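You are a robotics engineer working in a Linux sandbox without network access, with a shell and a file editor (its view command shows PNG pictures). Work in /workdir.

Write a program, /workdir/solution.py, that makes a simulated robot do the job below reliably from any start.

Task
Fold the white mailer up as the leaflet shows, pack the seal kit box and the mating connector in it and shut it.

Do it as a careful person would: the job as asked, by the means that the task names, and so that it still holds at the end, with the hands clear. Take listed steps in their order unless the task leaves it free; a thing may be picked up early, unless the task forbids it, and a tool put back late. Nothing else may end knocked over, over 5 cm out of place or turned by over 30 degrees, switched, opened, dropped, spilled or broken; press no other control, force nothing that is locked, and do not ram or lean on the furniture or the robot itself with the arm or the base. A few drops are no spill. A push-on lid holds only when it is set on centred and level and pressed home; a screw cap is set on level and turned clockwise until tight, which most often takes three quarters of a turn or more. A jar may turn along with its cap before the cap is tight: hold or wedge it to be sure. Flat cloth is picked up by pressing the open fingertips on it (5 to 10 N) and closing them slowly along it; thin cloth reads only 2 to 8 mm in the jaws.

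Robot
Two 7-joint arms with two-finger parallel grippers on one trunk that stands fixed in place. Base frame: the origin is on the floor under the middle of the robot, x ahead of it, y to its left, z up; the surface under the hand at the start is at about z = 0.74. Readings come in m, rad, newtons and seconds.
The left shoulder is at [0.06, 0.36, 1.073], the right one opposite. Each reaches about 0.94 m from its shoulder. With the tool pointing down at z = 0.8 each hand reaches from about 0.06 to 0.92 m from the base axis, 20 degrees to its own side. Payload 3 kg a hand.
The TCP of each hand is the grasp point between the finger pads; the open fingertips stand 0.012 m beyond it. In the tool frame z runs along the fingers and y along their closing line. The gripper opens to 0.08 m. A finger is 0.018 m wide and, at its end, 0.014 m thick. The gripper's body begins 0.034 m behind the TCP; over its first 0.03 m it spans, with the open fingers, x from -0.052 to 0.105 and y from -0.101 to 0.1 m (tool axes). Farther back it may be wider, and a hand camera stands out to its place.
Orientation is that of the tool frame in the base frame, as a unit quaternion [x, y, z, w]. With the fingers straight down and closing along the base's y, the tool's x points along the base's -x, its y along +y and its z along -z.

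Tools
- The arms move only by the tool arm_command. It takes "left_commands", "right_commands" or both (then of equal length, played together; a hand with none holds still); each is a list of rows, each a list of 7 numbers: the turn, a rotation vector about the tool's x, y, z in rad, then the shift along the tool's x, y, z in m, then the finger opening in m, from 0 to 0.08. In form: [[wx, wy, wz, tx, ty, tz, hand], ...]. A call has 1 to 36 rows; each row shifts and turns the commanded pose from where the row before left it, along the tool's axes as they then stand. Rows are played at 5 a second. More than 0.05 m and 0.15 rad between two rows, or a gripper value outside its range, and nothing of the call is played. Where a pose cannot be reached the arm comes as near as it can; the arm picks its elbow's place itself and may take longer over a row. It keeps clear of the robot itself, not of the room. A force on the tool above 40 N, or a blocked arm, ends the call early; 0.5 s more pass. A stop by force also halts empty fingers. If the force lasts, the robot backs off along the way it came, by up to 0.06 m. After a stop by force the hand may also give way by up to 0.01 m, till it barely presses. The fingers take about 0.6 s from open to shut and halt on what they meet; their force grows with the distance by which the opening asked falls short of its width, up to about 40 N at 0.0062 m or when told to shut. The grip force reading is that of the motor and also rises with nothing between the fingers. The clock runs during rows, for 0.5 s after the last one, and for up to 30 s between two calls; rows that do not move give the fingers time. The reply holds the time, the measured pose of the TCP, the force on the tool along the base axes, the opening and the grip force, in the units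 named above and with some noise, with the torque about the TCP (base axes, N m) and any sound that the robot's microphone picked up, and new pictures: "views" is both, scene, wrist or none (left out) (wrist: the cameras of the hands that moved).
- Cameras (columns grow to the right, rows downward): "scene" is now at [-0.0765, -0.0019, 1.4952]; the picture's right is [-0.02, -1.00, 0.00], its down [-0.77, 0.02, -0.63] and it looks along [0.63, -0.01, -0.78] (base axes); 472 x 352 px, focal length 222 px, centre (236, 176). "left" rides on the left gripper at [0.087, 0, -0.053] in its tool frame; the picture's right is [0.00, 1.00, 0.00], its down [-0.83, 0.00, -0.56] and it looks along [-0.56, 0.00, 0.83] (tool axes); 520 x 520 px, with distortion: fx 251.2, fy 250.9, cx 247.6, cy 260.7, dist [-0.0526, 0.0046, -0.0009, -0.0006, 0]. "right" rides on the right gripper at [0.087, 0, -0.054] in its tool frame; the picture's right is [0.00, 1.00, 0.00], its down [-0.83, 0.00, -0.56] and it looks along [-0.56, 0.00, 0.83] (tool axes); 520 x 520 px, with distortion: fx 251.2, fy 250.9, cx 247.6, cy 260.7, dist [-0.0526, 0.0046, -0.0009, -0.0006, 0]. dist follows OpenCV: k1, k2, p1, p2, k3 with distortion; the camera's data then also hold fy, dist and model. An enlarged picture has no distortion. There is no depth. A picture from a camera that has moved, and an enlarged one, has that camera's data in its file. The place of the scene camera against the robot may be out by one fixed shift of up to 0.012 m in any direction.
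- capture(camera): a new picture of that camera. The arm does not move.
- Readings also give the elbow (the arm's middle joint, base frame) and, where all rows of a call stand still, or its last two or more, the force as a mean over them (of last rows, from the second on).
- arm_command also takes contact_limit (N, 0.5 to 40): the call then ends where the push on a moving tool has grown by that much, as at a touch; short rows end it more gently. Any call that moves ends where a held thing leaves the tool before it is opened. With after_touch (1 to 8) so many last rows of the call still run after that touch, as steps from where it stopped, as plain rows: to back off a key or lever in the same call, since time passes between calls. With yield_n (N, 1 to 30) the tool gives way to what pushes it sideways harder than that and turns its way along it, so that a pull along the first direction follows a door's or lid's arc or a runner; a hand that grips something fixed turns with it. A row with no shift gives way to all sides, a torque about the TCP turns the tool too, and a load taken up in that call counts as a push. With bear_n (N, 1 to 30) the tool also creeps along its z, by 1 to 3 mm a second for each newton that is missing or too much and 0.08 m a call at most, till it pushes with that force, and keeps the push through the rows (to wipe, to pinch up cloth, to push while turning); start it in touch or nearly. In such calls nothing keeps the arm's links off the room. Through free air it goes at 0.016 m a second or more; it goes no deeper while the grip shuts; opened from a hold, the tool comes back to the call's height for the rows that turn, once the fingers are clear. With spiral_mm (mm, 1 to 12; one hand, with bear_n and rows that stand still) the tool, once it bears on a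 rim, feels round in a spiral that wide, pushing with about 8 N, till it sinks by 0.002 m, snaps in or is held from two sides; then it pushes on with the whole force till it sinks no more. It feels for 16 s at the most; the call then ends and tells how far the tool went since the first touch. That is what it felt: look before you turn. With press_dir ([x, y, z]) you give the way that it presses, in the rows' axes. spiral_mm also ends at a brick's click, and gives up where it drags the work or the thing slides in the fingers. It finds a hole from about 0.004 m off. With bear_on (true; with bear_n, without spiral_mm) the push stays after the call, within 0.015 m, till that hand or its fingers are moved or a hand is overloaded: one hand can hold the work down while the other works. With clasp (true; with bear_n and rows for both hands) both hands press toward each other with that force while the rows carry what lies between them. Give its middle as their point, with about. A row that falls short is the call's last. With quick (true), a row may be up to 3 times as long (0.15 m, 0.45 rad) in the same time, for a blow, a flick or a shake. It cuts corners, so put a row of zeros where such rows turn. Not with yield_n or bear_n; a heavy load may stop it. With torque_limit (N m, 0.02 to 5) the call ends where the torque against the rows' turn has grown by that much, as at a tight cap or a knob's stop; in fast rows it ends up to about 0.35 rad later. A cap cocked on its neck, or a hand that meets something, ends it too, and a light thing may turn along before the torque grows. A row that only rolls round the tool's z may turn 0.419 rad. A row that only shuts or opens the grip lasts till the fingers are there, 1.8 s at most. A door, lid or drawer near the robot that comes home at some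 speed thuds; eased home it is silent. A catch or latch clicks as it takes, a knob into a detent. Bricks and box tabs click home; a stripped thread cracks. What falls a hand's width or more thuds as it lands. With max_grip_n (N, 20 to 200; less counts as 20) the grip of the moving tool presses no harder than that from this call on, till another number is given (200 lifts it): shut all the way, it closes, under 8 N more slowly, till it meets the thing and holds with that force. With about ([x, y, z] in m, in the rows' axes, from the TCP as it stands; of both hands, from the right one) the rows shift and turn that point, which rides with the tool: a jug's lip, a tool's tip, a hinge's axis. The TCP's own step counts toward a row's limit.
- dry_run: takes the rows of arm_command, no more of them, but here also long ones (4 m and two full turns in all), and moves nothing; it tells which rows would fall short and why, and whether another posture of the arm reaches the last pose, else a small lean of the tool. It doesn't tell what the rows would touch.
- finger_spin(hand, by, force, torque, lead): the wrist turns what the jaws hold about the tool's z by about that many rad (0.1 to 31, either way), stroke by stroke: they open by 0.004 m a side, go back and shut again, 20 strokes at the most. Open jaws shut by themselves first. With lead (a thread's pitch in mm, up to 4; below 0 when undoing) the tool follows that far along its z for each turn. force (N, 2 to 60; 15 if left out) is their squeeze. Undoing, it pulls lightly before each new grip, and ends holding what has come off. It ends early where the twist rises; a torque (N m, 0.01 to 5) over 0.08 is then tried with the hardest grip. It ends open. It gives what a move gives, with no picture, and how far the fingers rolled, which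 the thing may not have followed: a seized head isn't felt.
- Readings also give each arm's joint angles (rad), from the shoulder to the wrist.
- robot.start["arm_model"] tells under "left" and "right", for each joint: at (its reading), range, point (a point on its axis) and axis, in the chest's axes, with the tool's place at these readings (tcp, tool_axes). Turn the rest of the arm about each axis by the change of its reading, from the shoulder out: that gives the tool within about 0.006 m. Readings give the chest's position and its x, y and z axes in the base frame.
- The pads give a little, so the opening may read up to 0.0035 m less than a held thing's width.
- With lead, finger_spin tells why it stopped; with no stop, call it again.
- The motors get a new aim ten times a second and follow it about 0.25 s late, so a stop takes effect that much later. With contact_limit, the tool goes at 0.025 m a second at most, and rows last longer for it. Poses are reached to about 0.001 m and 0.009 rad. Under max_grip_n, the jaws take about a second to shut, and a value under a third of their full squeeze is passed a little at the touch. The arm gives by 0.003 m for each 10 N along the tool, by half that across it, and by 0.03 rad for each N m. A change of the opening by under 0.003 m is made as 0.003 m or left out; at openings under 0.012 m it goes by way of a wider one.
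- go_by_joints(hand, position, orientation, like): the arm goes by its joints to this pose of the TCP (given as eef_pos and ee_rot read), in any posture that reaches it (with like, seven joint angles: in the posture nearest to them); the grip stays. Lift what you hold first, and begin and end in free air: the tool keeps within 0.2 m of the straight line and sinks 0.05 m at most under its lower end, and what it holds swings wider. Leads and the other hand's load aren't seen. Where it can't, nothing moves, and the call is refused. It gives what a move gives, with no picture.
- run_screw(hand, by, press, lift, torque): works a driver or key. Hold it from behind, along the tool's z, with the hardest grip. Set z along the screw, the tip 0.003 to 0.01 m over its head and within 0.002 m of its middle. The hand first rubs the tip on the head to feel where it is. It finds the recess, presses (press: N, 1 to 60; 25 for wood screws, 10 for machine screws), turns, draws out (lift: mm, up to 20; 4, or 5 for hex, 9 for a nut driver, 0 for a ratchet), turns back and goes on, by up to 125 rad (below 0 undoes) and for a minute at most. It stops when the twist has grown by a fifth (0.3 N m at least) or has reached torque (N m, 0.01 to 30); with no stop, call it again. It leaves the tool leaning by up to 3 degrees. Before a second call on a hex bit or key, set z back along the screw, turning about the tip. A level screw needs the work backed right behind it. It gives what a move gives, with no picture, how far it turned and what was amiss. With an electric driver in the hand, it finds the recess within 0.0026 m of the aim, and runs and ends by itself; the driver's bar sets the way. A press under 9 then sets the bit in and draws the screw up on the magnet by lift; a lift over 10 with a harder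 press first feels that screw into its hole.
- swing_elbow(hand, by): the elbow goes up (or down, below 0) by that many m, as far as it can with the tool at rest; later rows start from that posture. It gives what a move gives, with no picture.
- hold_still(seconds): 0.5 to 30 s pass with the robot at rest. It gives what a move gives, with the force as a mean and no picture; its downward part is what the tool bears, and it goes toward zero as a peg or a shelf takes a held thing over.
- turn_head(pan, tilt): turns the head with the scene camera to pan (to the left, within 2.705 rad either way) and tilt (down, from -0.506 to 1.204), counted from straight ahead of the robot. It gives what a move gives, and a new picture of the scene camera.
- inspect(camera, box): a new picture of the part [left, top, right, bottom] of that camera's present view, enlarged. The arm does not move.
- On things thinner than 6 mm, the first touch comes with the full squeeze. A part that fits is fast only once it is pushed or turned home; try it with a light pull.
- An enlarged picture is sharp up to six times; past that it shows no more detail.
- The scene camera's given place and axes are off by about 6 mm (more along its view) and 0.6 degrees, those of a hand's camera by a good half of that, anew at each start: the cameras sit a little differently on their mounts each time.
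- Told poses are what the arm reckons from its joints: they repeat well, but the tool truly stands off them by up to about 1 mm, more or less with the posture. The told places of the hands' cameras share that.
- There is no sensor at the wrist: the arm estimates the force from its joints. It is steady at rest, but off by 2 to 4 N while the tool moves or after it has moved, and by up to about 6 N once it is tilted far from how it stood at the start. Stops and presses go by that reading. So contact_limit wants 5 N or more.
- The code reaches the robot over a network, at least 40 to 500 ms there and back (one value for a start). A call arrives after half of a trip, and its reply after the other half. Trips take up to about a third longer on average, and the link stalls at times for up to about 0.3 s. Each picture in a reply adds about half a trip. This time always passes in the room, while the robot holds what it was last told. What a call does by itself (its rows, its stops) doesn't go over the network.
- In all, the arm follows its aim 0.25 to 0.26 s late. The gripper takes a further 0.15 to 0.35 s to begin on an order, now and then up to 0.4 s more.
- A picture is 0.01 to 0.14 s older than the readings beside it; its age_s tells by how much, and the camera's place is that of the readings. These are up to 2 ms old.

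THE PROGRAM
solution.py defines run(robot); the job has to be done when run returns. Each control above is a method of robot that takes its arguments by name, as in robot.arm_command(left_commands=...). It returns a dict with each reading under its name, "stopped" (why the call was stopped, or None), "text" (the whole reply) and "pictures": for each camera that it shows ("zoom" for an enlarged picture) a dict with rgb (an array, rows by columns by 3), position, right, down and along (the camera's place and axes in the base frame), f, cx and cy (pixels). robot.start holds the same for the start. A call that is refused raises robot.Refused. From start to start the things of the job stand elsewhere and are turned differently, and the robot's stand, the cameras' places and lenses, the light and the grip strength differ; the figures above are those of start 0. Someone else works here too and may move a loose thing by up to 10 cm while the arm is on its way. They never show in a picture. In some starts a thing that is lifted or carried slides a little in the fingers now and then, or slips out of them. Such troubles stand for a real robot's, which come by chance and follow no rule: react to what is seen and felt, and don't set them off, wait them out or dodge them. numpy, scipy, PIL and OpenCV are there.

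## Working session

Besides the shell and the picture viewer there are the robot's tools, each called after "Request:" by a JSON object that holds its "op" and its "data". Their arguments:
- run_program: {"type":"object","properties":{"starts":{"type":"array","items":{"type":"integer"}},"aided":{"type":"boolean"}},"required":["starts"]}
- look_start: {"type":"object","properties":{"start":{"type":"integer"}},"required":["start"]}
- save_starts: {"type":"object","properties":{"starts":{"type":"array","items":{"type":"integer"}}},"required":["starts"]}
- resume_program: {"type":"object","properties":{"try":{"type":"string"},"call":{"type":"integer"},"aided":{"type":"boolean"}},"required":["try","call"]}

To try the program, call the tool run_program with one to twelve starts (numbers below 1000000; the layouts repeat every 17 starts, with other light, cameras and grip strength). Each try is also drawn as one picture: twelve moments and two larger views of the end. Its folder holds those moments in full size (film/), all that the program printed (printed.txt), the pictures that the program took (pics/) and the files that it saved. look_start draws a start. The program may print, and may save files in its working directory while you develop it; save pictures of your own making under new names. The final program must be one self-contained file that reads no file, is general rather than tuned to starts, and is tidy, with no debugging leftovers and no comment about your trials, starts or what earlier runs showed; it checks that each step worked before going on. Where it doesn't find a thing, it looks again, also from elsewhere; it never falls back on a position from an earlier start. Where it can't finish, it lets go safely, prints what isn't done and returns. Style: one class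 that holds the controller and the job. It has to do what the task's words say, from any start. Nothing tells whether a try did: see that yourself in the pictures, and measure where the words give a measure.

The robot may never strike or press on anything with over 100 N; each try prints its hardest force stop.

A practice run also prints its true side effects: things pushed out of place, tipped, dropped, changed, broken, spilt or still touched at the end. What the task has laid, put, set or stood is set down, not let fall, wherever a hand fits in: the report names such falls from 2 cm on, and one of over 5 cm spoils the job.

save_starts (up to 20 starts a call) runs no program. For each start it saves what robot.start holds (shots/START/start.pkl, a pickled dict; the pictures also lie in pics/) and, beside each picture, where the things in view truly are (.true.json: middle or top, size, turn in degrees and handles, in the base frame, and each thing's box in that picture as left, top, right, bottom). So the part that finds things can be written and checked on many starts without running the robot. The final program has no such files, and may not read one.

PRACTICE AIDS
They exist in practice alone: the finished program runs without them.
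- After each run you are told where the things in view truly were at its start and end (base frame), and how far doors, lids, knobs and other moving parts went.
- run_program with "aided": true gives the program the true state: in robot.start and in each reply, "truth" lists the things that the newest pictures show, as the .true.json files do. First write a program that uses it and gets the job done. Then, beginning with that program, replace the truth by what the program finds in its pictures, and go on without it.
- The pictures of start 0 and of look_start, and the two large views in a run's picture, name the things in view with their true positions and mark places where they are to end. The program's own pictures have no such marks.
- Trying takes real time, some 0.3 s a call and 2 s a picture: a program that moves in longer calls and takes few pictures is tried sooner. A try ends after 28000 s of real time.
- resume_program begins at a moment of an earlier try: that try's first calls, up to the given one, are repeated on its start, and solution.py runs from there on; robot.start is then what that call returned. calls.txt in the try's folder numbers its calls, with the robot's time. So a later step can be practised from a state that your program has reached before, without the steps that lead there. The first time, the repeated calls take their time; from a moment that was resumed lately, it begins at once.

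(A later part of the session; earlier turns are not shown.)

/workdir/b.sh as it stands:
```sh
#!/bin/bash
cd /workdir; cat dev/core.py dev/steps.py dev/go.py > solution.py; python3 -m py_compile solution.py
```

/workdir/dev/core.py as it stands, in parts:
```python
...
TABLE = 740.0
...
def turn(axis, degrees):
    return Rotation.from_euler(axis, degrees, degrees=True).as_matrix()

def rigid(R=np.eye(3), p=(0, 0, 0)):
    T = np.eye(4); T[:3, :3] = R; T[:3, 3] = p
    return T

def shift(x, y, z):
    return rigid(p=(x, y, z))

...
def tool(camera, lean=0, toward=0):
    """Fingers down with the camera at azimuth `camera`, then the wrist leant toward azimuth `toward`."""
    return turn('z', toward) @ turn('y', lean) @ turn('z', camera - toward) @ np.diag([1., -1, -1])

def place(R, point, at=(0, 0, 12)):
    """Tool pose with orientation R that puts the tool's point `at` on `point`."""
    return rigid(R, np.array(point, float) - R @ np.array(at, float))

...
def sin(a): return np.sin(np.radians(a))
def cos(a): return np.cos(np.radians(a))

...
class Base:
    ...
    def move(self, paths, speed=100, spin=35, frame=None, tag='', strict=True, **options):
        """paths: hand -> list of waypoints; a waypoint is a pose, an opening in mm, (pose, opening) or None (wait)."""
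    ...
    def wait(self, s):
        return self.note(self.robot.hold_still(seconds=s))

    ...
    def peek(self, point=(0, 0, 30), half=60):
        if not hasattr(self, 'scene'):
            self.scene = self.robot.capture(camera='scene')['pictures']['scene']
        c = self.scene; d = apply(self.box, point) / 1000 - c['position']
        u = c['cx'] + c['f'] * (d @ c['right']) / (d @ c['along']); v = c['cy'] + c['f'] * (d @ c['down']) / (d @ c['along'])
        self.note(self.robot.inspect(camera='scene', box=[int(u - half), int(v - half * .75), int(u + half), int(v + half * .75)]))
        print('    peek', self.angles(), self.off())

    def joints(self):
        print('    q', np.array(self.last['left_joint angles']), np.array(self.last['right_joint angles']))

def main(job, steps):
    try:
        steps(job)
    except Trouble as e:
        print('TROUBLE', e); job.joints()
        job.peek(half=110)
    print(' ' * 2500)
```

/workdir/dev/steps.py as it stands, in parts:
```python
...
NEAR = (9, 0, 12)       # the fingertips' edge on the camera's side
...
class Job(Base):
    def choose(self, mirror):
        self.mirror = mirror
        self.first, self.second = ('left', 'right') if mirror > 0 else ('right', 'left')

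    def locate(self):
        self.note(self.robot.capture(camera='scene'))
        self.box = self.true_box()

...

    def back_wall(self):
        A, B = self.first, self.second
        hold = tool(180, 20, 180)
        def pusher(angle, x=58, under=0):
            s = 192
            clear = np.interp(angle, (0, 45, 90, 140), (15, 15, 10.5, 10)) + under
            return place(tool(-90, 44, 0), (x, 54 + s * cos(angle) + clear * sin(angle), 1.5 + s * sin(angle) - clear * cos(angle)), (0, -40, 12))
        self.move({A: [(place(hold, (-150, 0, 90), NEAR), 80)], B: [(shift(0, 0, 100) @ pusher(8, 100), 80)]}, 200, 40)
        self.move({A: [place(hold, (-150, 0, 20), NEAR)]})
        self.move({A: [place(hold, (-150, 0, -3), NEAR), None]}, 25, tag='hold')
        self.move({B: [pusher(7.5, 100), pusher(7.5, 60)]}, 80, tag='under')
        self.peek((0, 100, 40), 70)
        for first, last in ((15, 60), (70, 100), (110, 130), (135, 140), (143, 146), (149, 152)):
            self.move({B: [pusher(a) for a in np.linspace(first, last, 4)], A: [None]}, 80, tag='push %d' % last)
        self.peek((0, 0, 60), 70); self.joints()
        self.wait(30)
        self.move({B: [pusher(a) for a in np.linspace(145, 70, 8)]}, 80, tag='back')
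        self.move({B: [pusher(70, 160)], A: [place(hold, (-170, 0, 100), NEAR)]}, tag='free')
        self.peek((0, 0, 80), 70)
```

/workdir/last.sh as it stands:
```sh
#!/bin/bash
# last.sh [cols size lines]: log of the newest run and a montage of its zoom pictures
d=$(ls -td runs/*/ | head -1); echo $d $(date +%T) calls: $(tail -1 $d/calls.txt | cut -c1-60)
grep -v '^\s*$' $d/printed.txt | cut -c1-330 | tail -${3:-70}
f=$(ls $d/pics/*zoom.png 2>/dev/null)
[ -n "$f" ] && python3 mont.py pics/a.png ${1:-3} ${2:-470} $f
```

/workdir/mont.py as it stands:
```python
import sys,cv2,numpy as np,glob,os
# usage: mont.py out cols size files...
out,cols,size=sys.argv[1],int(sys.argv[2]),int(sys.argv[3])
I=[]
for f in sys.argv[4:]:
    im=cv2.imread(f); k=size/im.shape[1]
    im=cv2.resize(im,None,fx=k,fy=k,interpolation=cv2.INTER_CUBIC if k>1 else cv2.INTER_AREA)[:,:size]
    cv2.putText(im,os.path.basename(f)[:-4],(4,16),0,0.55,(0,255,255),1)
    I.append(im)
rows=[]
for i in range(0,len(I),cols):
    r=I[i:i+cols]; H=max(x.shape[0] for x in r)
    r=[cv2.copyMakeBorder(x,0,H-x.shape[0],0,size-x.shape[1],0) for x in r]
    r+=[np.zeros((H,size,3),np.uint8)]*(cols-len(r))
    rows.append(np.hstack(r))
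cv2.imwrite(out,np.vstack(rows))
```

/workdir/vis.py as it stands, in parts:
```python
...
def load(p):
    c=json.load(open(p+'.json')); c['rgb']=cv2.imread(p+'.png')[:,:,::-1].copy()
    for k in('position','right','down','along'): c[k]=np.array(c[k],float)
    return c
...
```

View /workdir/pics/a.png

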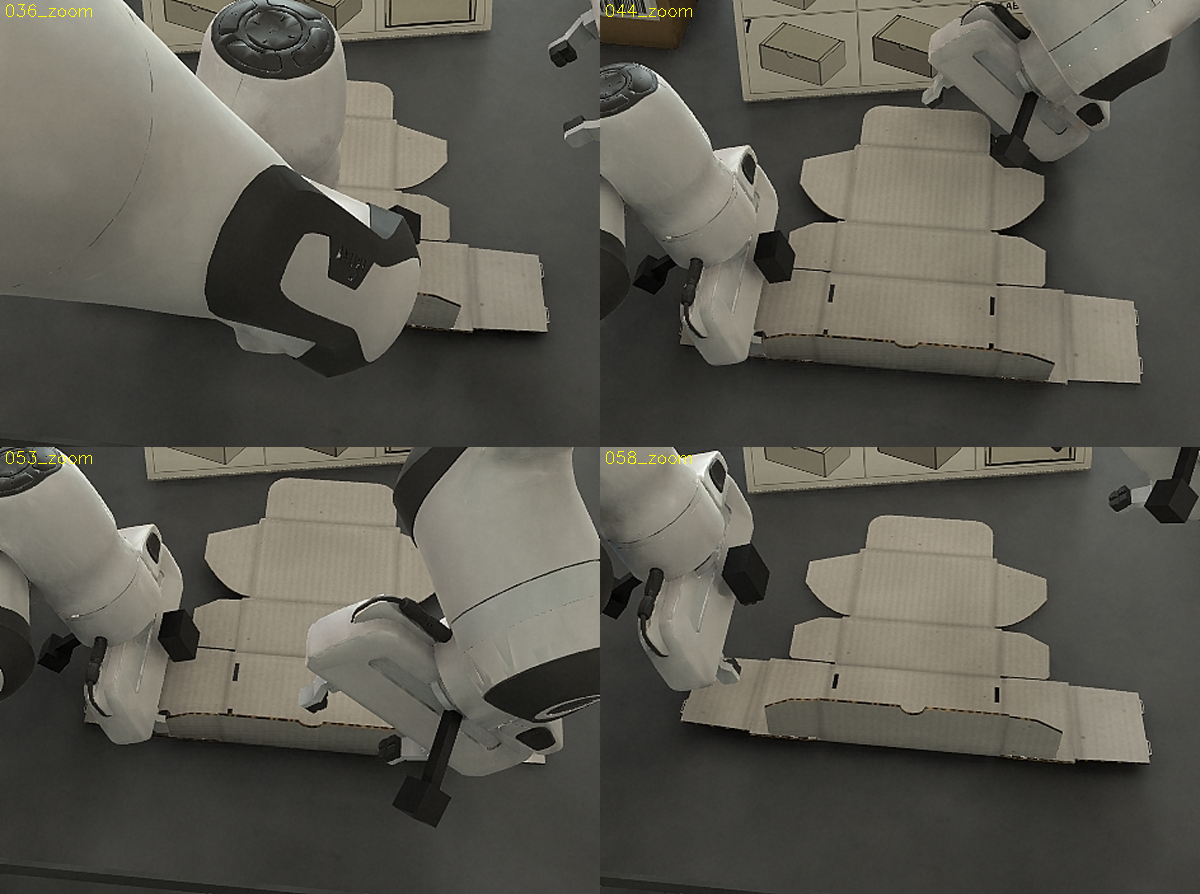

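```bash
cd /workdir && cut -c1-70 runs/025_start12/calls.txt | sed -n 20,32p; cat > dev/go.py <<'EOF'
def steps(j):
    j.choose(1); j.locate()
    j.box = rigid(turn('z', -90), (430, 21, TABLE))
    A, B = j.first, j.second
    hold = tool(180, 20, 180)
    def pusher(angle, x=58, under=0):
        s = 192
        clear = np.interp(angle, (0, 45, 90, 140), (15, 15, 10.5, 10)) + under
        return place(tool(-90, 44, 0), (x, 54 + s * cos(angle) + clear * sin(angle), 1.5 + s * sin(angle) - clear * cos(angle)), (0, -40, 12))
    j.move({A: [(place(hold, (-150, 0, 90), NEAR), 80)], B: [(shift(0, 0, 100) @ pusher(8, 100), 80)]}, 200, 40)
    j.move({A: [place(hold, (-150, 0, 20), NEAR)]})
    j.move({A: [place(hold, (-150, 0, -3), NEAR), None]}, 25, tag='hold')
    j.move({B: [pusher(7.5, 100), pusher(7.5, 60)]}, 80, tag='under')
    j.peek((0, 100, 40), 70)
    for a in (12,18,24,30,36,42):
        j.move({B: [pusher(a)]}, 40, tag='push %d' % a); j.joints()
        if a in (24,30,36): j.peek((60, 220, 90), 30)
def run(robot): main(Job(robot), steps)
EOF
./b.sh
```

```text
20 49.7 s arm_command
21 80.3 s hold_still
22 83.3 s arm_command
23 87.7 s arm_command
24 90.2 s arm_command
25 90.3 s capture
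26 90.6 s inspect
27 90.9 s capture
28 97.4 s arm_command
29 98.9 s arm_command
30 100.8 s arm_command
31 103.5 s arm_command
32 103.7 s inspect
```

Request:
{"op": "resume_program", "data": {"try": "025_start12", "call": 24, "aided": true}}

```text
start 12: the program ran to its end; ended at 112 s after 16 calls; force stops 0; side effects: spares box flap is still touched; spares box left side is still touched; picture: runs/026_start12/film.png
truly, at the start (base frame, m): white mailer middle [0.43, -0.058, 0.741], turned -157.0 degrees; seal kit box middle [0.468, 0.414, 0.749], turned -141.0 degrees; white mailer inside top [0.432, -0.062, 0.743], turned -157.0 degrees; mating connector middle [0.389, -0.343, 0.75], turned 89.0 degrees; white mailer left lid wing middle [0.591, -0.176, 0.741], turned to 0.0 degrees (shut 90.0, open 0.0); white mailer tuck flap middle [0.53, -0.29, 0.741], turned to -0.0 degrees (shut 90.0, open 0.0); white mailer lid middle [0.498, -0.216, 0.741], turned to -0.0 degrees (shut 90.0, open 0.0); white mailer left front ear middle [0.497, 0.063, 0.741], turned to -0.0 degrees (shut 90.0, open 0.0); white mailer left back ear middle [0.564, -0.094, 0.741], turned to 0.0 degrees (shut 90.0, open 0.0); white mailer left inner wall middle [0.607, 0.018, 0.741], turned to 0.0 degrees (shut 90.0, open 0.0); white mailer back wall middle [0.465, -0.138, 0.741], turned to -0.0 degrees (shut 90.0, open 0.0); white mailer left wall top middle [0.575, 0.004, 0.741], turned to 0.0 degrees (shut 90.0, open 0.0); white mailer right lid wing middle [0.406, -0.256, 0.741], turned to 0.0 degrees (shut 90.0, open 0.0); white mailer left outer wall middle [0.542, -0.011, 0.741], turned to -0.0 degrees (shut 90.0, open 0.0); white mailer front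 wall middle [0.396, 0.021, 0.741], turned to 0.0 degrees (shut 90.0, open 0.0); white mailer right back ear middle [0.364, -0.18, 0.741], turned to 0.0 degrees (shut 90.0, open 0.0)
truly, at the end (base frame, m): white mailer middle [0.43, 0.021, 0.753], turned -90.0 degrees; seal kit box middle [0.468, 0.414, 0.749], turned -141.0 degrees; white mailer inside top [0.434, 0.021, 0.755], turned -90.0 degrees; mating connector middle [0.389, -0.343, 0.75], turned 89.0 degrees; white mailer left wall top middle [0.431, 0.178, 0.741], turned to 3.3 degrees (shut 90.0, open 0.0); white mailer left outer wall middle [0.43, 0.142, 0.743], turned to 2.5 degrees (shut 90.0, open 0.0); white mailer left inner wall middle [0.431, 0.213, 0.742], turned to -0.0 degrees (shut 90.0, open 0.0); white mailer tuck flap middle [0.643, 0.032, 0.871], turned to 0.6 degrees (shut 90.0, open 0.0); white mailer left front ear middle [0.37, 0.133, 0.773], turned to -1.3 degrees (shut 90.0, open 0.0); white mailer left back ear middle [0.511, 0.131, 0.759], turned to 1.4 degrees (shut 90.0, open 0.0); white mailer right lid wing middle [0.58, -0.073, 0.829], turned to 0.0 degrees (shut 90.0, open 0.0); white mailer lid middle [0.581, 0.027, 0.819], turned to 10.0 degrees (shut 90.0, open 0.0); white mailer front wall middle [0.37, 0.024, 0.785], turned to 79.2 degrees (shut 90.0, open 0.0); white mailer left lid wing middle [0.581, 0.128, 0.81], turned to 0.3 degrees (shut 90.0, open 0.0); white mailer back wall middle [0.512, 0.023, 0.77], turned to 29.9 degrees (shut 90.0, open 0.0); white mailer right back ear middle [0.511, -0.086, 0.779], turned to 0.1 degrees (shut 90.0, open 0.0)
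truly, parts that move: white mailer left lid wing turns from 90 (shut) to 0 (open) degrees: 0 at the start, 0 to 0.3 on the way, 0.3 at the end; white mailer tuck flap turns from 90 (shut) to 0 (open) degrees: -0 at the start, -0 to 0.6 on the way, 0.6 at the end; white mailer lid turns from 90 (shut) to 0 (open) degrees: -0 at the start, -0.5 to 10 on the way, 10 at the end; white mailer left front ear turns from 90 (shut) to 0 (open) degrees: -0 at the start, -1.3 to -0 on the way, -1.3 at the end; white mailer left back ear turns from 90 (shut) to 0 (open) degrees: 0 at the start, 0 to 1.4 on the way, 1.4 at the end; white mailer left inner wall turns from 90 (shut) to 0 (open) degrees: 0 at the start, 0 to 0 on the way, -0 at the end; white mailer back wall turns from 90 (shut) to 0 (open) degrees: -0 at the start, -0 to 31.2 on the way, 29.9 at the end; white mailer left wall top turns from 90 (shut) to 0 (open) degrees: 0 at the start, 0 to 3.3 on the way, 3.3 at the end
```

```bash
cd /workdir && ./last.sh 2 600
```

```text
runs/026_start12/ 16:31:42 calls: 40 112.1 s arm_command
[100] hold l: e=[0.4 0.3 6. ] F=[-1  2 20] g=79.4 | bw=6.0 fw=79.2 lfe=-1.3 lid=-0.5 tf=0.6 off(0,0,0)
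[103] under r: e=[-0.1 -0.1  1.5] F=[ 2  1 -1] g=80.0 | bw=7.7 fw=79.2 lfe=-1.3 tf=0.6 off(0,1,0)
    peek bw=7.8 fw=79.2 lfe=-1.3 tf=0.6 off(0,1,0)
[105] push 12 r: e=[-0.3 -0.6  1.5] F=[ 0  1 -2] g=79.9 | bw=10.3 fw=79.2 lbe=1.4 lfe=-1.3 low=2.3 lid=0.6 tf=0.6 off(0,1,0) z=4 tilt=2
    q [-0.87  0.9   0.89  2.52 -1.47  0.31 -0.28] [ 0.25  0.81  0.19  1.68  1.09  0.66 -0.52]
[106] push 18 r: e=[ 0.4 -0.4  1. ] F=[0 1 0] g=79.9 | bw=14.6 fw=79.2 lbe=1.4 lfe=-1.3 low=2.4 lid=2.7 tf=0.6 off(0,1,0) z=4 tilt=2
    q [-0.87  0.9   0.89  2.52 -1.47  0.31 -0.28] [ 0.25  0.76  0.19  1.71  1.08  0.67 -0.51]
[107] push 24 r: e=[ 0.  -0.4  1.2] F=[-1  0  0] g=79.9 | bw=18.6 fw=79.2 lbe=1.4 lfe=-1.3 low=2.5 lwt=1.0 lid=4.6 tf=0.6 off(0,1,0) z=6 tilt=3
    q [-0.87  0.9   0.89  2.52 -1.47  0.31 -0.28] [ 0.25  0.7   0.19  1.75  1.07  0.67 -0.49]
    peek bw=18.6 fw=79.2 lbe=1.4 lfe=-1.3 low=2.5 lwt=1.0 lid=4.6 tf=0.6 off(0,1,0) z=6 tilt=3
[109] push 30 r: e=[-0.1 -0.5  1.5] F=[-1  2 -1] g=79.9 | bw=22.3 fw=79.2 lbe=1.4 lfe=-1.3 low=2.5 lwt=1.7 lid=6.5 tf=0.6 off(0,1,0) z=8 tilt=4
    q [-0.87  0.9   0.89  2.52 -1.47  0.31 -0.28] [ 0.25  0.65  0.2   1.8   1.07  0.68 -0.47]
    peek bw=22.3 fw=79.2 lbe=1.4 lfe=-1.3 low=2.5 lwt=1.7 lid=6.5 tf=0.6 off(0,1,0) z=8 tilt=4
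[110] push 36 r: e=[-0.1 -0.3  0.6] F=[-2  2 -2] g=79.9 | bw=26.1 fw=79.2 lbe=1.4 lfe=-1.3 low=2.5 lwt=2.5 lid=8.4 tf=0.6 off(0,1,0) z=10 tilt=5
    q [-0.87  0.9   0.89  2.52 -1.46  0.31 -0.28] [ 0.25  0.59  0.2   1.84  1.07  0.68 -0.46]
    peek bw=26.1 fw=79.2 lbe=1.4 lfe=-1.3 low=2.5 lwt=2.5 lid=8.4 tf=0.6 off(0,1,0) z=10 tilt=5
[112] push 42 r: e=[ 0.  -0.2  0.4] F=[ 0  2 -2] g=79.9 | bw=30.0 fw=79.2 lbe=1.4 lfe=-1.3 low=2.5 lwt=3.3 lid=10.0 tf=0.6 off(0,0,0) z=12 tilt=5
    q [-0.87  0.9   0.89  2.52 -1.46  0.31 -0.29] [ 0.25  0.54  0.21  1.89  1.08  0.68 -0.45]
```

View /workdir/pics/a.png

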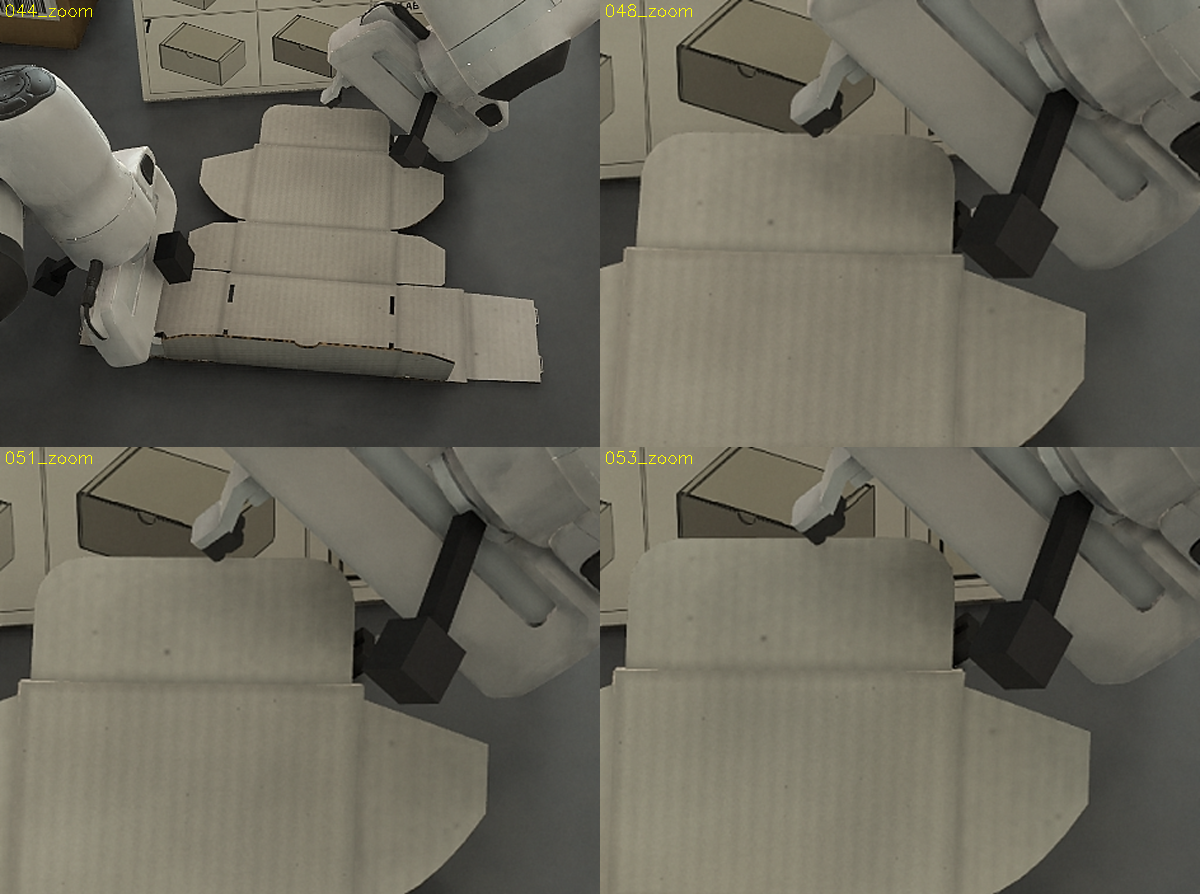

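```bash
cd /workdir && python3 - <<'EOF'
s=open('dev/steps.py').read()
s=s[:s.index('    def back_wall')]
s+='''    def back_wall(self):
        A, B = self.first, self.second
        hold = tool(180, 20, 180)
        def pusher(angle, x=None):
            s = 192
            depth, lean = np.interp(angle, (8, 35), (60, 42)), np.interp(angle, (8, 35, 90, 140), (44, 62, 62, 45))
            clear = np.interp(angle, (0, 45, 90, 140), (15, 16, 10.5, 10))
            return place(tool(-90, lean, 0), (x or depth, 54 + s * cos(angle) + clear * sin(angle), 1.5 + s * sin(angle) - clear * cos(angle)), (0, -40, 12))
        self.move({A: [(place(hold, (-152, 0, 90), NEAR), 80)], B: [(shift(0, 0, 100) @ pusher(8, 100), 80)]}, 200, 40)
        self.move({A: [place(hold, (-152, 0, 20), NEAR)]})
        self.move({A: [place(hold, (-152, 0, -3), NEAR), None]}, 25, tag='hold')
        self.move({B: [pusher(7.5, 100), pusher(7.5)]}, 80, tag='under')
        for first, last in ((15, 60), (70, 100), (110, 130), (135, 140), (143, 146), (149, 152), (154, 158)):
            self.move({B: [pusher(a) for a in np.linspace(first, last, 4)], A: [None]}, 80, tag='push %d' % last)
        self.peek((0, 0, 60), 70); self.joints()
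        self.wait(30)
        self.move({B: [pusher(a) for a in np.linspace(145, 70, 8)]}, 80, tag='back')
        self.move({B: [pusher(70, 160)], A: [place(hold, (-170, 0, 100), NEAR)]}, tag='free')
        self.peek((0, 0, 80), 70)
'''
open('dev/steps.py','w').write(s)
EOF
cat > dev/go.py <<'EOF'
def steps(j):
    j.choose(1); j.locate()
    j.box = rigid(turn('z', -90), (430, 21, TABLE))
    j.back_wall()
def run(robot): main(Job(robot), steps)
EOF
./b.sh
```

```text
(no output)
```

Request:
{"op": "resume_program", "data": {"try": "025_start12", "call": 24, "aided": true}}

```text
start 12: the program ran to its end; ended at 157 s after 18 calls; force stops 0; side effects: none; picture: runs/027_start12/film.png
truly, at the start (base frame, m): white mailer middle [0.43, -0.058, 0.741], turned -157.0 degrees; seal kit box middle [0.468, 0.414, 0.749], turned -141.0 degrees; white mailer inside top [0.432, -0.062, 0.743], turned -157.0 degrees; mating connector middle [0.389, -0.343, 0.75], turned 89.0 degrees; white mailer left lid wing middle [0.591, -0.176, 0.741], turned to 0.0 degrees (shut 90.0, open 0.0); white mailer tuck flap middle [0.53, -0.29, 0.741], turned to -0.0 degrees (shut 90.0, open 0.0); white mailer lid middle [0.498, -0.216, 0.741], turned to -0.0 degrees (shut 90.0, open 0.0); white mailer left front ear middle [0.497, 0.063, 0.741], turned to -0.0 degrees (shut 90.0, open 0.0); white mailer left back ear middle [0.564, -0.094, 0.741], turned to 0.0 degrees (shut 90.0, open 0.0); white mailer left inner wall middle [0.607, 0.018, 0.741], turned to 0.0 degrees (shut 90.0, open 0.0); white mailer back wall middle [0.465, -0.138, 0.741], turned to -0.0 degrees (shut 90.0, open 0.0); white mailer left wall top middle [0.575, 0.004, 0.741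], turned to 0.0 degrees (shut 90.0, open 0.0); white mailer right lid wing middle [0.406, -0.256, 0.741], turned to 0.0 degrees (shut 90.0, open 0.0); white mailer left outer wall middle [0.542, -0.011, 0.741], turned to -0.0 degrees (shut 90.0, open 0.0); white mailer front wall middle [0.396, 0.021, 0.741], turned to 0.0 degrees (shut 90.0, open 0.0); white mailer right back ear middle [0.364, -0.18, 0.741], turned to 0.0 degrees (shut 90.0, open 0.0)
truly, at the end (base frame, m): white mailer middle [0.404, 0.024, 0.742], turned -73.0 degrees; seal kit box middle [0.468, 0.414, 0.749], turned -141.0 degrees; white mailer inside top [0.408, 0.026, 0.743], turned -73.0 degrees; mating connector middle [0.389, -0.343, 0.75], turned 89.0 degrees; white mailer left lid wing middle [0.433, 0.138, 0.859], turned to -10.2 degrees (shut 90.0, open 0.0); white mailer left back ear middle [0.428, 0.145, 0.772], turned to -1.3 degrees (shut 90.0, open 0.0); white mailer left wall top middle [0.359, 0.175, 0.742], turned to 1.0 degrees (shut 90.0, open 0.0); white mailer left outer wall middle [0.369, 0.14, 0.741], turned to -0.0 degrees (shut 90.0, open 0.0); white mailer left inner wall middle [0.349, 0.208, 0.742], turned to -0.0 degrees (shut 90.0, open 0.0); white mailer right lid wing middle [0.487, -0.056, 0.858], turned to -0.0 degrees (shut 90.0, open 0.0); white mailer lid middle [0.458, 0.041, 0.858], turned to 12.8 degrees (shut 90.0, open 0.0); white mailer left front ear middle [0.309, 0.109, 0.77], turned to -0.7 degrees (shut 90.0, open 0.0); white mailer back wall middle [0.459, 0.041, 0.774], turned to 83.4 degrees (shut 90.0, open 0.0); white mailer tuck flap middle [0.449, 0.038, 0.939], turned to 1.4 degrees (shut 90.0, open 0.0); white mailer right back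 ear middle [0.491, -0.063, 0.772], turned to -1.4 degrees (shut 90.0, open 0.0); white mailer front wall middle [0.341, 0.005, 0.771], turned to 67.7 degrees (shut 90.0, open 0.0)
truly, parts that move: white mailer left lid wing turns from 90 (shut) to 0 (open) degrees: 0 at the start, -33.1 to 0.3 on the way, -10.2 at the end; white mailer tuck flap turns from 90 (shut) to 0 (open) degrees: -0 at the start, -0 to 5.6 on the way, 1.4 at the end; white mailer lid turns from 90 (shut) to 0 (open) degrees: -0 at the start, -0.5 to 26.1 on the way, 12.8 at the end; white mailer left front ear turns from 90 (shut) to 0 (open) degrees: -0 at the start, -1.2 to -0 on the way, -0.7 at the end; white mailer left back ear turns from 90 (shut) to 0 (open) degrees: 0 at the start, -8 to 0.9 on the way, -1.3 at the end; white mailer left inner wall turns from 90 (shut) to 0 (open) degrees: 0 at the start, 0 to 0 on the way, -0 at the end; white mailer back wall turns from 90 (shut) to 0 (open) degrees: -0 at the start, -0 to 140.1 on the way, 83.4 at the end; white mailer left wall top turns from 90 (shut) to 0 (open) degrees: 0 at the start, 0 to 3.4 on the way, 1 at the end
```

```bash
cd /workdir && ./last.sh 2 600
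```

```text
runs/027_start12/ 16:33:57 calls: 42 157.2 s inspect
[100] hold l: e=[ 0.5 -0.3  6.2] F=[-1 -1 19] g=79.4 | bw=6.1 fw=79.4 lfe=-0.7 lwt=0.4 lid=-0.5 tf=0.6 off(1,1,0)
[103] under r: e=[-0.1 -0.2  1.2] F=[ 2  2 -1] g=80.0 | bw=7.7 fw=79.4 lfe=-0.7 lwt=0.4 lid=-0.4 tf=0.6 off(1,2,1)
[106] push 60 r: e=[ 0.2 -0.1  0.7] F=[-1  2 -2] g=79.9 l: e=[ 0.6 -0.3  6.2] F=[-1 -1 21] g=79.4 | bw=50.6 fw=79.3 lbe=0.9 lfe=-0.7 low=2.4 lwt=3.4 lid=10.0 tf=0.6 off(1,-0,-0) z=12 tilt=5
[110] push 100 r: e=[ 0.3 -0.4  0.8] F=[-1  3 -1] g=79.9 l: e=[ 0.6 -0.3  6.2] F=[-1 -1 21] g=79.4 | bw=96.1 fw=79.3 lbe=0.9 lfe=-0.7 low=2.4 lwt=2.7 lid=8.6 rlw=1.0 tf=0.6 off(1,0,0) z=10 tilt=4
[112] push 130 r: e=[-0.  -0.7  1. ] F=[-1  3  0] g=79.8 l: e=[ 1.3 -0.4  6.2] F=[ 0 -1 21] g=79.4 | bw=125.7 fw=79.2 lfe=-0.7 llw=-28.9 low=-1.3 lwt=1.8 lid=8.0 rfe=-1.1 rlw=1.0 tf=0.6 off(2,-1,-1)
[114] push 140 r: e=[ 0.1 -0.4  1.5] F=[-1  2  0] g=79.8 l: e=[ 1.3 -0.4  6.2] F=[ 0 -1 20] g=79.4 | bw=135.0 fw=79.2 lfe=-0.7 llw=-33.1 low=-2.2 lwt=1.9 lid=8.8 rfe=-1.1 rlw=1.0 tf=1.1 off(2,-1,-1) z=0 tilt=1
[115] push 146 r: e=[-0.1 -0.6  1.1] F=[0 3 1] g=79.8 l: e=[ 1.3 -0.4  6.2] F=[-1  0 20] g=79.4 | bw=137.3 fw=79.2 lbe=-2.7 lfe=-0.7 llw=-32.9 low=-2.3 lwt=2.1 lid=14.2 rfe=-1.1 rlw=1.0 tf=2.0 off(2,-1,-1) z=0 tilt=1
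[117] push 152 r: e=[ 0.2 -0.9  1.6] F=[-1  3  1] g=79.7 l: e=[ 1.4 -0.4  6.1] F=[ 0 -1 21] g=79.4 | bw=138.9 fw=79.2 lbe=-5.6 lfe=-0.7 llw=-13.8 lwt=1.7 lid=20.1 rfe=-1.1 rlw=1.0 tf=2.4 off(2,-1,-1)
[118] push 158 r: e=[ 0.1 -0.   1.8] F=[1 1 2] g=79.8 l: e=[ 1.4 -0.4  6.1] F=[ 0 -1 21] g=79.4 | bw=140.1 fw=67.7 lbe=-7.6 lfe=-0.7 llw=-13.8 lwt=1.6 lid=25.9 rfe=-1.1 tf=5.6 off(2,-1,-1)
    peek bw=140.1 fw=67.7 lbe=-7.8 lfe=-0.7 llw=-13.8 lwt=1.6 lid=25.9 rfe=-1.1 tf=5.6 off(2,-1,-1)
    q [-0.89  0.91  0.9   2.52 -1.46  0.33 -0.31] [ 0.25  0.11  0.66  2.64  2.07  0.46 -1.1 ]
[155] back r: e=[ 0.8 -0.7  0.4] F=[-1  1  0] g=79.8 | bw=132.4 fw=67.7 lbe=-1.4 lfe=-0.7 llw=-6.4 lwt=1.6 lid=15.8 rbe=-1.4 tf=1.6 off(2,-1,-1)
[157] free r: e=[0.7 0.2 1.3] F=[-1 -1  0] g=79.8 l: e=[ 0.2 -0.6  0.4] F=[2 0 1] g=79.4 | bw=83.4 fw=67.7 lbe=-1.3 lfe=-0.7 llw=-10.2 lwt=1.0 lid=12.8 rbe=-1.4 tf=1.4 off(-3,-26,17)
    peek bw=83.4 fw=67.7 lbe=-1.3 lfe=-0.7 llw=-10.2 lwt=1.0 lid=12.8 rbe=-1.4 tf=1.4 off(-3,-26,17)
```

View /workdir/pics/a.png

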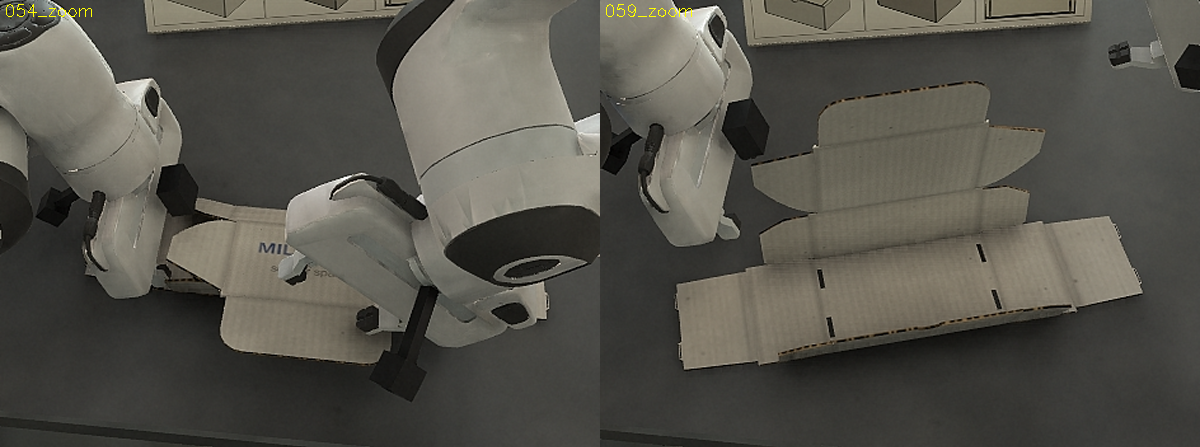

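```bash
cd /workdir && python3 - <<'EOF'
s=open('dev/steps.py').read()
s=s.replace("hold = tool(180, 20, 180)","hold = tool(180, 24, 180)").replace("(-152, 0,","(-174, 0,").replace("(-170, 0, 100)","(-190, 0, 100)")
s=s.replace("(8, 35), (60, 42))","(8, 30), (60, 36))").replace("(8, 35, 90, 140), (44, 62, 62, 45)","(8, 30, 90, 140), (44, 65, 65, 50)")
s=s.replace("((15, 60), (70, 100), (110, 130), (135, 140), (143, 146), (149, 152), (154, 158))","((15, 60), (70, 100), (110, 130), (135, 140), (143, 146))")
open('dev/steps.py','w').write(s)
EOF
./b.sh
```

```text
(no output)
```

Request:
{"op": "resume_program", "data": {"try": "025_start12", "call": 24, "aided": true}}

```text
start 12: the program ran to its end; ended at 154 s after 16 calls; force stops 0; side effects: none; picture: runs/028_start12/film.png
truly, at the start (base frame, m): white mailer middle [0.43, -0.058, 0.741], turned -157.0 degrees; seal kit box middle [0.468, 0.414, 0.749], turned -141.0 degrees; white mailer inside top [0.432, -0.062, 0.743], turned -157.0 degrees; mating connector middle [0.389, -0.343, 0.75], turned 89.0 degrees; white mailer left lid wing middle [0.591, -0.176, 0.741], turned to 0.0 degrees (shut 90.0, open 0.0); white mailer tuck flap middle [0.53, -0.29, 0.741], turned to -0.0 degrees (shut 90.0, open 0.0); white mailer lid middle [0.498, -0.216, 0.741], turned to -0.0 degrees (shut 90.0, open 0.0); white mailer left front ear middle [0.497, 0.063, 0.741], turned to -0.0 degrees (shut 90.0, open 0.0); white mailer left back ear middle [0.564, -0.094, 0.741], turned to 0.0 degrees (shut 90.0, open 0.0); white mailer left inner wall middle [0.607, 0.018, 0.741], turned to 0.0 degrees (shut 90.0, open 0.0); white mailer back wall middle [0.465, -0.138, 0.741], turned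 to -0.0 degrees (shut 90.0, open 0.0); white mailer left wall top middle [0.575, 0.004, 0.741], turned to 0.0 degrees (shut 90.0, open 0.0); white mailer right lid wing middle [0.406, -0.256, 0.741], turned to 0.0 degrees (shut 90.0, open 0.0); white mailer left outer wall middle [0.542, -0.011, 0.741], turned to -0.0 degrees (shut 90.0, open 0.0); white mailer front wall middle [0.396, 0.021, 0.741], turned to 0.0 degrees (shut 90.0, open 0.0); white mailer right back ear middle [0.364, -0.18, 0.741], turned to 0.0 degrees (shut 90.0, open 0.0)
truly, at the end (base frame, m): white mailer middle [0.43, 0.021, 0.742], turned -90.0 degrees; seal kit box middle [0.468, 0.414, 0.749], turned -141.0 degrees; white mailer inside top [0.434, 0.021, 0.743], turned -90.0 degrees; mating connector middle [0.389, -0.343, 0.75], turned 89.0 degrees; white mailer left lid wing middle [0.503, 0.122, 0.857], turned to 0.2 degrees (shut 90.0, open 0.0); white mailer left inner wall middle [0.431, 0.213, 0.741], turned to 0.2 degrees (shut 90.0, open 0.0); white mailer left wall top middle [0.431, 0.178, 0.742], turned to -0.2 degrees (shut 90.0, open 0.0); white mailer left back ear middle [0.491, 0.13, 0.772], turned to -1.2 degrees (shut 90.0, open 0.0); white mailer left front ear middle [0.371, 0.13, 0.772], turned to -1.2 degrees (shut 90.0, open 0.0); white mailer right lid wing middle [0.502, -0.08, 0.858], turned to 0.1 degrees (shut 90.0, open 0.0); white mailer left outer wall middle [0.431, 0.142, 0.742], turned to 0.0 degrees (shut 90.0, open 0.0); white mailer tuck flap middle [0.514, 0.021, 0.938], turned to 1.5 degrees (shut 90.0, open 0.0); white mailer lid middle [0.503, 0.021, 0.857], turned to 1.4 degrees (shut 90.0, open 0.0); white mailer right back ear middle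 [0.489, -0.088, 0.772], turned to -1.2 degrees (shut 90.0, open 0.0); white mailer back wall middle [0.49, 0.021, 0.774], turned to 80.3 degrees (shut 90.0, open 0.0); white mailer front wall middle [0.37, 0.022, 0.773], turned to 79.4 degrees (shut 90.0, open 0.0)
truly, parts that move: white mailer left lid wing turns from 90 (shut) to 0 (open) degrees: 0 at the start, 0 to 0.3 on the way, 0.2 at the end; white mailer tuck flap turns from 90 (shut) to 0 (open) degrees: -0 at the start, -0 to 1.7 on the way, 1.5 at the end; white mailer lid turns from 90 (shut) to 0 (open) degrees: -0 at the start, -0.5 to 14.1 on the way, 1.4 at the end; white mailer left front ear turns from 90 (shut) to 0 (open) degrees: -0 at the start, -1.2 to -0 on the way, -1.2 at the end; white mailer left back ear turns from 90 (shut) to 0 (open) degrees: 0 at the start, -5.3 to 0.1 on the way, -1.2 at the end; white mailer left inner wall turns from 90 (shut) to 0 (open) degrees: 0 at the start, 0 to 5.9 on the way, 0.2 at the end; white mailer back wall turns from 90 (shut) to 0 (open) degrees: -0 at the start, -0 to 138.3 on the way, 80.3 at the end; white mailer left wall top turns from 90 (shut) to 0 (open) degrees: 0 at the start, -0.3 to 4.7 on the way, -0.2 at the end
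```

```bash
cd /workdir && ./last.sh 2 600
```

```text
runs/028_start12/ 16:35:47 calls: 40 153.9 s inspect
[100] hold l: e=[0.8 0.9 6.2] F=[ 2 -2 18] g=79.3 | bw=6.0 fw=79.4 lfe=-1.2 lid=-0.5 tf=0.6 off(0,0,-1)
[103] under r: e=[0.7 0.1 1.1] F=[ 1  2 -1] g=80.0 | bw=7.6 fw=79.4 lfe=-1.2 lid=-0.4 tf=0.6 off(0,1,0)
[106] push 60 r: e=[-0.4 -0.2  1. ] F=[-1  2  0] g=79.9 l: e=[0.8 1.  6.2] F=[ 2 -1 18] g=79.3 | bw=48.3 fw=79.4 lfe=-1.2 liw=5.9 low=-3.7 lwt=4.7 lid=10.1 tf=0.6 off(-1,0,-1) z=22 tilt=7
[109] push 100 r: e=[ 0.7 -0.6  1. ] F=[-1  2  0] g=79.8 l: e=[0.8 1.  6.2] F=[ 2 -1 18] g=79.3 | bw=99.6 fw=79.4 lfe=-1.2 liw=2.6 low=2.3 lwt=2.6 lid=7.6 rlw=9.0 tf=0.6 off(-0,0,-1) z=18 tilt=8
[112] push 130 r: e=[ 0.5 -1.   0.9] F=[-1  2 -1] g=79.8 l: e=[0.8 1.  6.2] F=[ 2 -1 18] g=79.4 | bw=127.5 fw=79.4 lbe=-0.4 lfe=-1.2 lid=6.0 rfe=-1.1 tf=0.6 off(0,0,-1)
[114] push 140 r: e=[ 0.4 -0.4  1. ] F=[-3  2  0] g=79.7 l: e=[0.8 1.  6.2] F=[ 2 -1 18] g=79.4 | bw=135.2 fw=79.4 lbe=-0.8 lfe=-1.2 lid=9.3 rfe=-1.1 tf=0.6 off(0,0,-1)
[115] push 146 r: e=[ 0.2 -0.3  1.3] F=[-2  2  2] g=79.7 l: e=[0.8 1.  6.2] F=[ 2 -1 17] g=79.4 | bw=137.5 fw=79.4 lbe=-3.4 lfe=-1.2 lid=14.1 rfe=-1.1 tf=1.6 off(0,0,-1)
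    peek bw=137.7 fw=79.4 lbe=-4.0 lfe=-1.2 lid=13.9 rfe=-1.1 tf=1.6 off(0,0,-1)
    q [-0.07  0.66  0.11  2.28 -2.07 -0.41  0.55] [ 0.18  0.01  0.67  2.66  1.97  0.58 -0.99]
[152] back r: e=[ 0.5 -0.9  1.4] F=[-2  0  0] g=79.8 | bw=80.3 fw=79.4 lbe=-1.2 lfe=-1.2 lid=1.4 rbe=-1.2 tf=1.5 off(0,0,-1)
[154] free r: e=[ 0.  -0.7  1.5] F=[-2  0  0] g=79.8 l: e=[0.3 1.3 0.5] F=[ 2 -1  1] g=79.4 | bw=80.3 fw=79.4 lbe=-1.2 lfe=-1.2 lid=1.4 rbe=-1.2 tf=1.5 off(-0,0,-1)
    peek bw=80.3 fw=79.4 lbe=-1.2 lfe=-1.2 lid=1.4 rbe=-1.2 tf=1.5 off(-0,0,-1)
```

```bash
cd /workdir && python3 - <<'EOF'
import pickle,numpy as np
s=pickle.load(open('shots/12/start.pkl','rb'))
np.set_printoptions(precision=3,suppress=True,linewidth=200)
m=s['arm_model']
for h in ('left','right'):
    print(h, type(m[h]), m[h].keys() if isinstance(m[h],dict) else '')
    d=m[h]
    for k,v in d.items():
        if k=='joints':
            for j in v: print('  ',j)
        else: print(k,v)
EOF
python3 -c "import matplotlib; print(matplotlib.__version__)"
```

```text
left <class 'dict'> dict_keys(['at', 'range', 'point', 'axis', 'slides', 'tcp', 'tool_axes'])
at [0.18134, 0.03857, 0.08604, 2.2321, -0.00454, 0.87022, 0.26896]
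range [[-2.86234, 2.86234], [-1.72788, 1.72788], [-2.86234, 2.86234], [0.10472, 3.03687], [-2.86234, 2.86234], [-0.57596, 3.12414], [-3.64774, 2.07694]]
point [[0.06, 0.36, 0.0], [0.06, 0.36, 0.0], [0.072, 0.3578, 0.3158], [0.1515, 0.336, 0.3126], [0.4859, 0.2438, 0.1284], [0.4859, 0.2438, 0.1284], [0.5708, 0.2203, 0.0214]]
axis [[0.0, 0.0, -1.0], [0.1803, 0.9836, 0.0], [-0.038, 0.007, -0.9993], [0.2642, 0.9645, -0.0033], [-0.7372, 0.2041, 0.6441], [0.267, 0.9637, 0.0001], [-0.0008, 0.0001, 1.0]]
slides [False, False, False, False, False, False, False]
tcp [0.5709, 0.2203, -0.0786]
tool_axes [[-1.0, 0.0013, -0.0008], [0.0013, 1.0, -0.0001], [0.0008, -0.0001, -1.0]]
right <class 'dict'> dict_keys(['at', 'range', 'point', 'axis', 'slides', 'tcp', 'tool_axes'])
at [0.12549, 0.06283, 0.08727, 2.11831, -0.00646, 0.96098, 0.2159]
range [[-2.86234, 2.86234], [-1.72788, 1.72788], [-2.86234, 2.86234], [0.10472, 3.03687], [-2.86234, 2.86234], [-0.57596, 3.12414], [-3.64774, 2.07694]]
point [[0.06, -0.36, 0.0], [0.06, -0.36, 0.0], [0.0797, -0.3575, 0.3154], [0.1602, -0.3401, 0.3102], [0.5138, -0.263, 0.1578], [0.5138, -0.263, 0.1578], [0.5998, -0.2441, 0.0508]]
axis [[0.0, 0.0, 1.0], [-0.1251, 0.9921, 0.0], [0.0623, 0.0079, 0.998], [-0.2109, 0.9775, 0.0055], [0.8005, 0.1759, -0.573], [-0.2145, 0.9767, 0.0001], [-0.0003, 0.0001, -1.0]]
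slides [False, False, False, False, False, False, False]
tcp [0.5997, -0.2441, -0.0492]
tool_axes [[-1.0, -0.0004, 0.0003], [-0.0004, 1.0, 0.0001], [-0.0003, 0.0001, -1.0]]Traceback (most recent call last):
  File "<string>", line 1, in <module>
    import matplotlib; print(matplotlib.__version__)
    ^^^^^^^^^^^^^^^^^
ModuleNotFoundError: No module named 'matplotlib'
```

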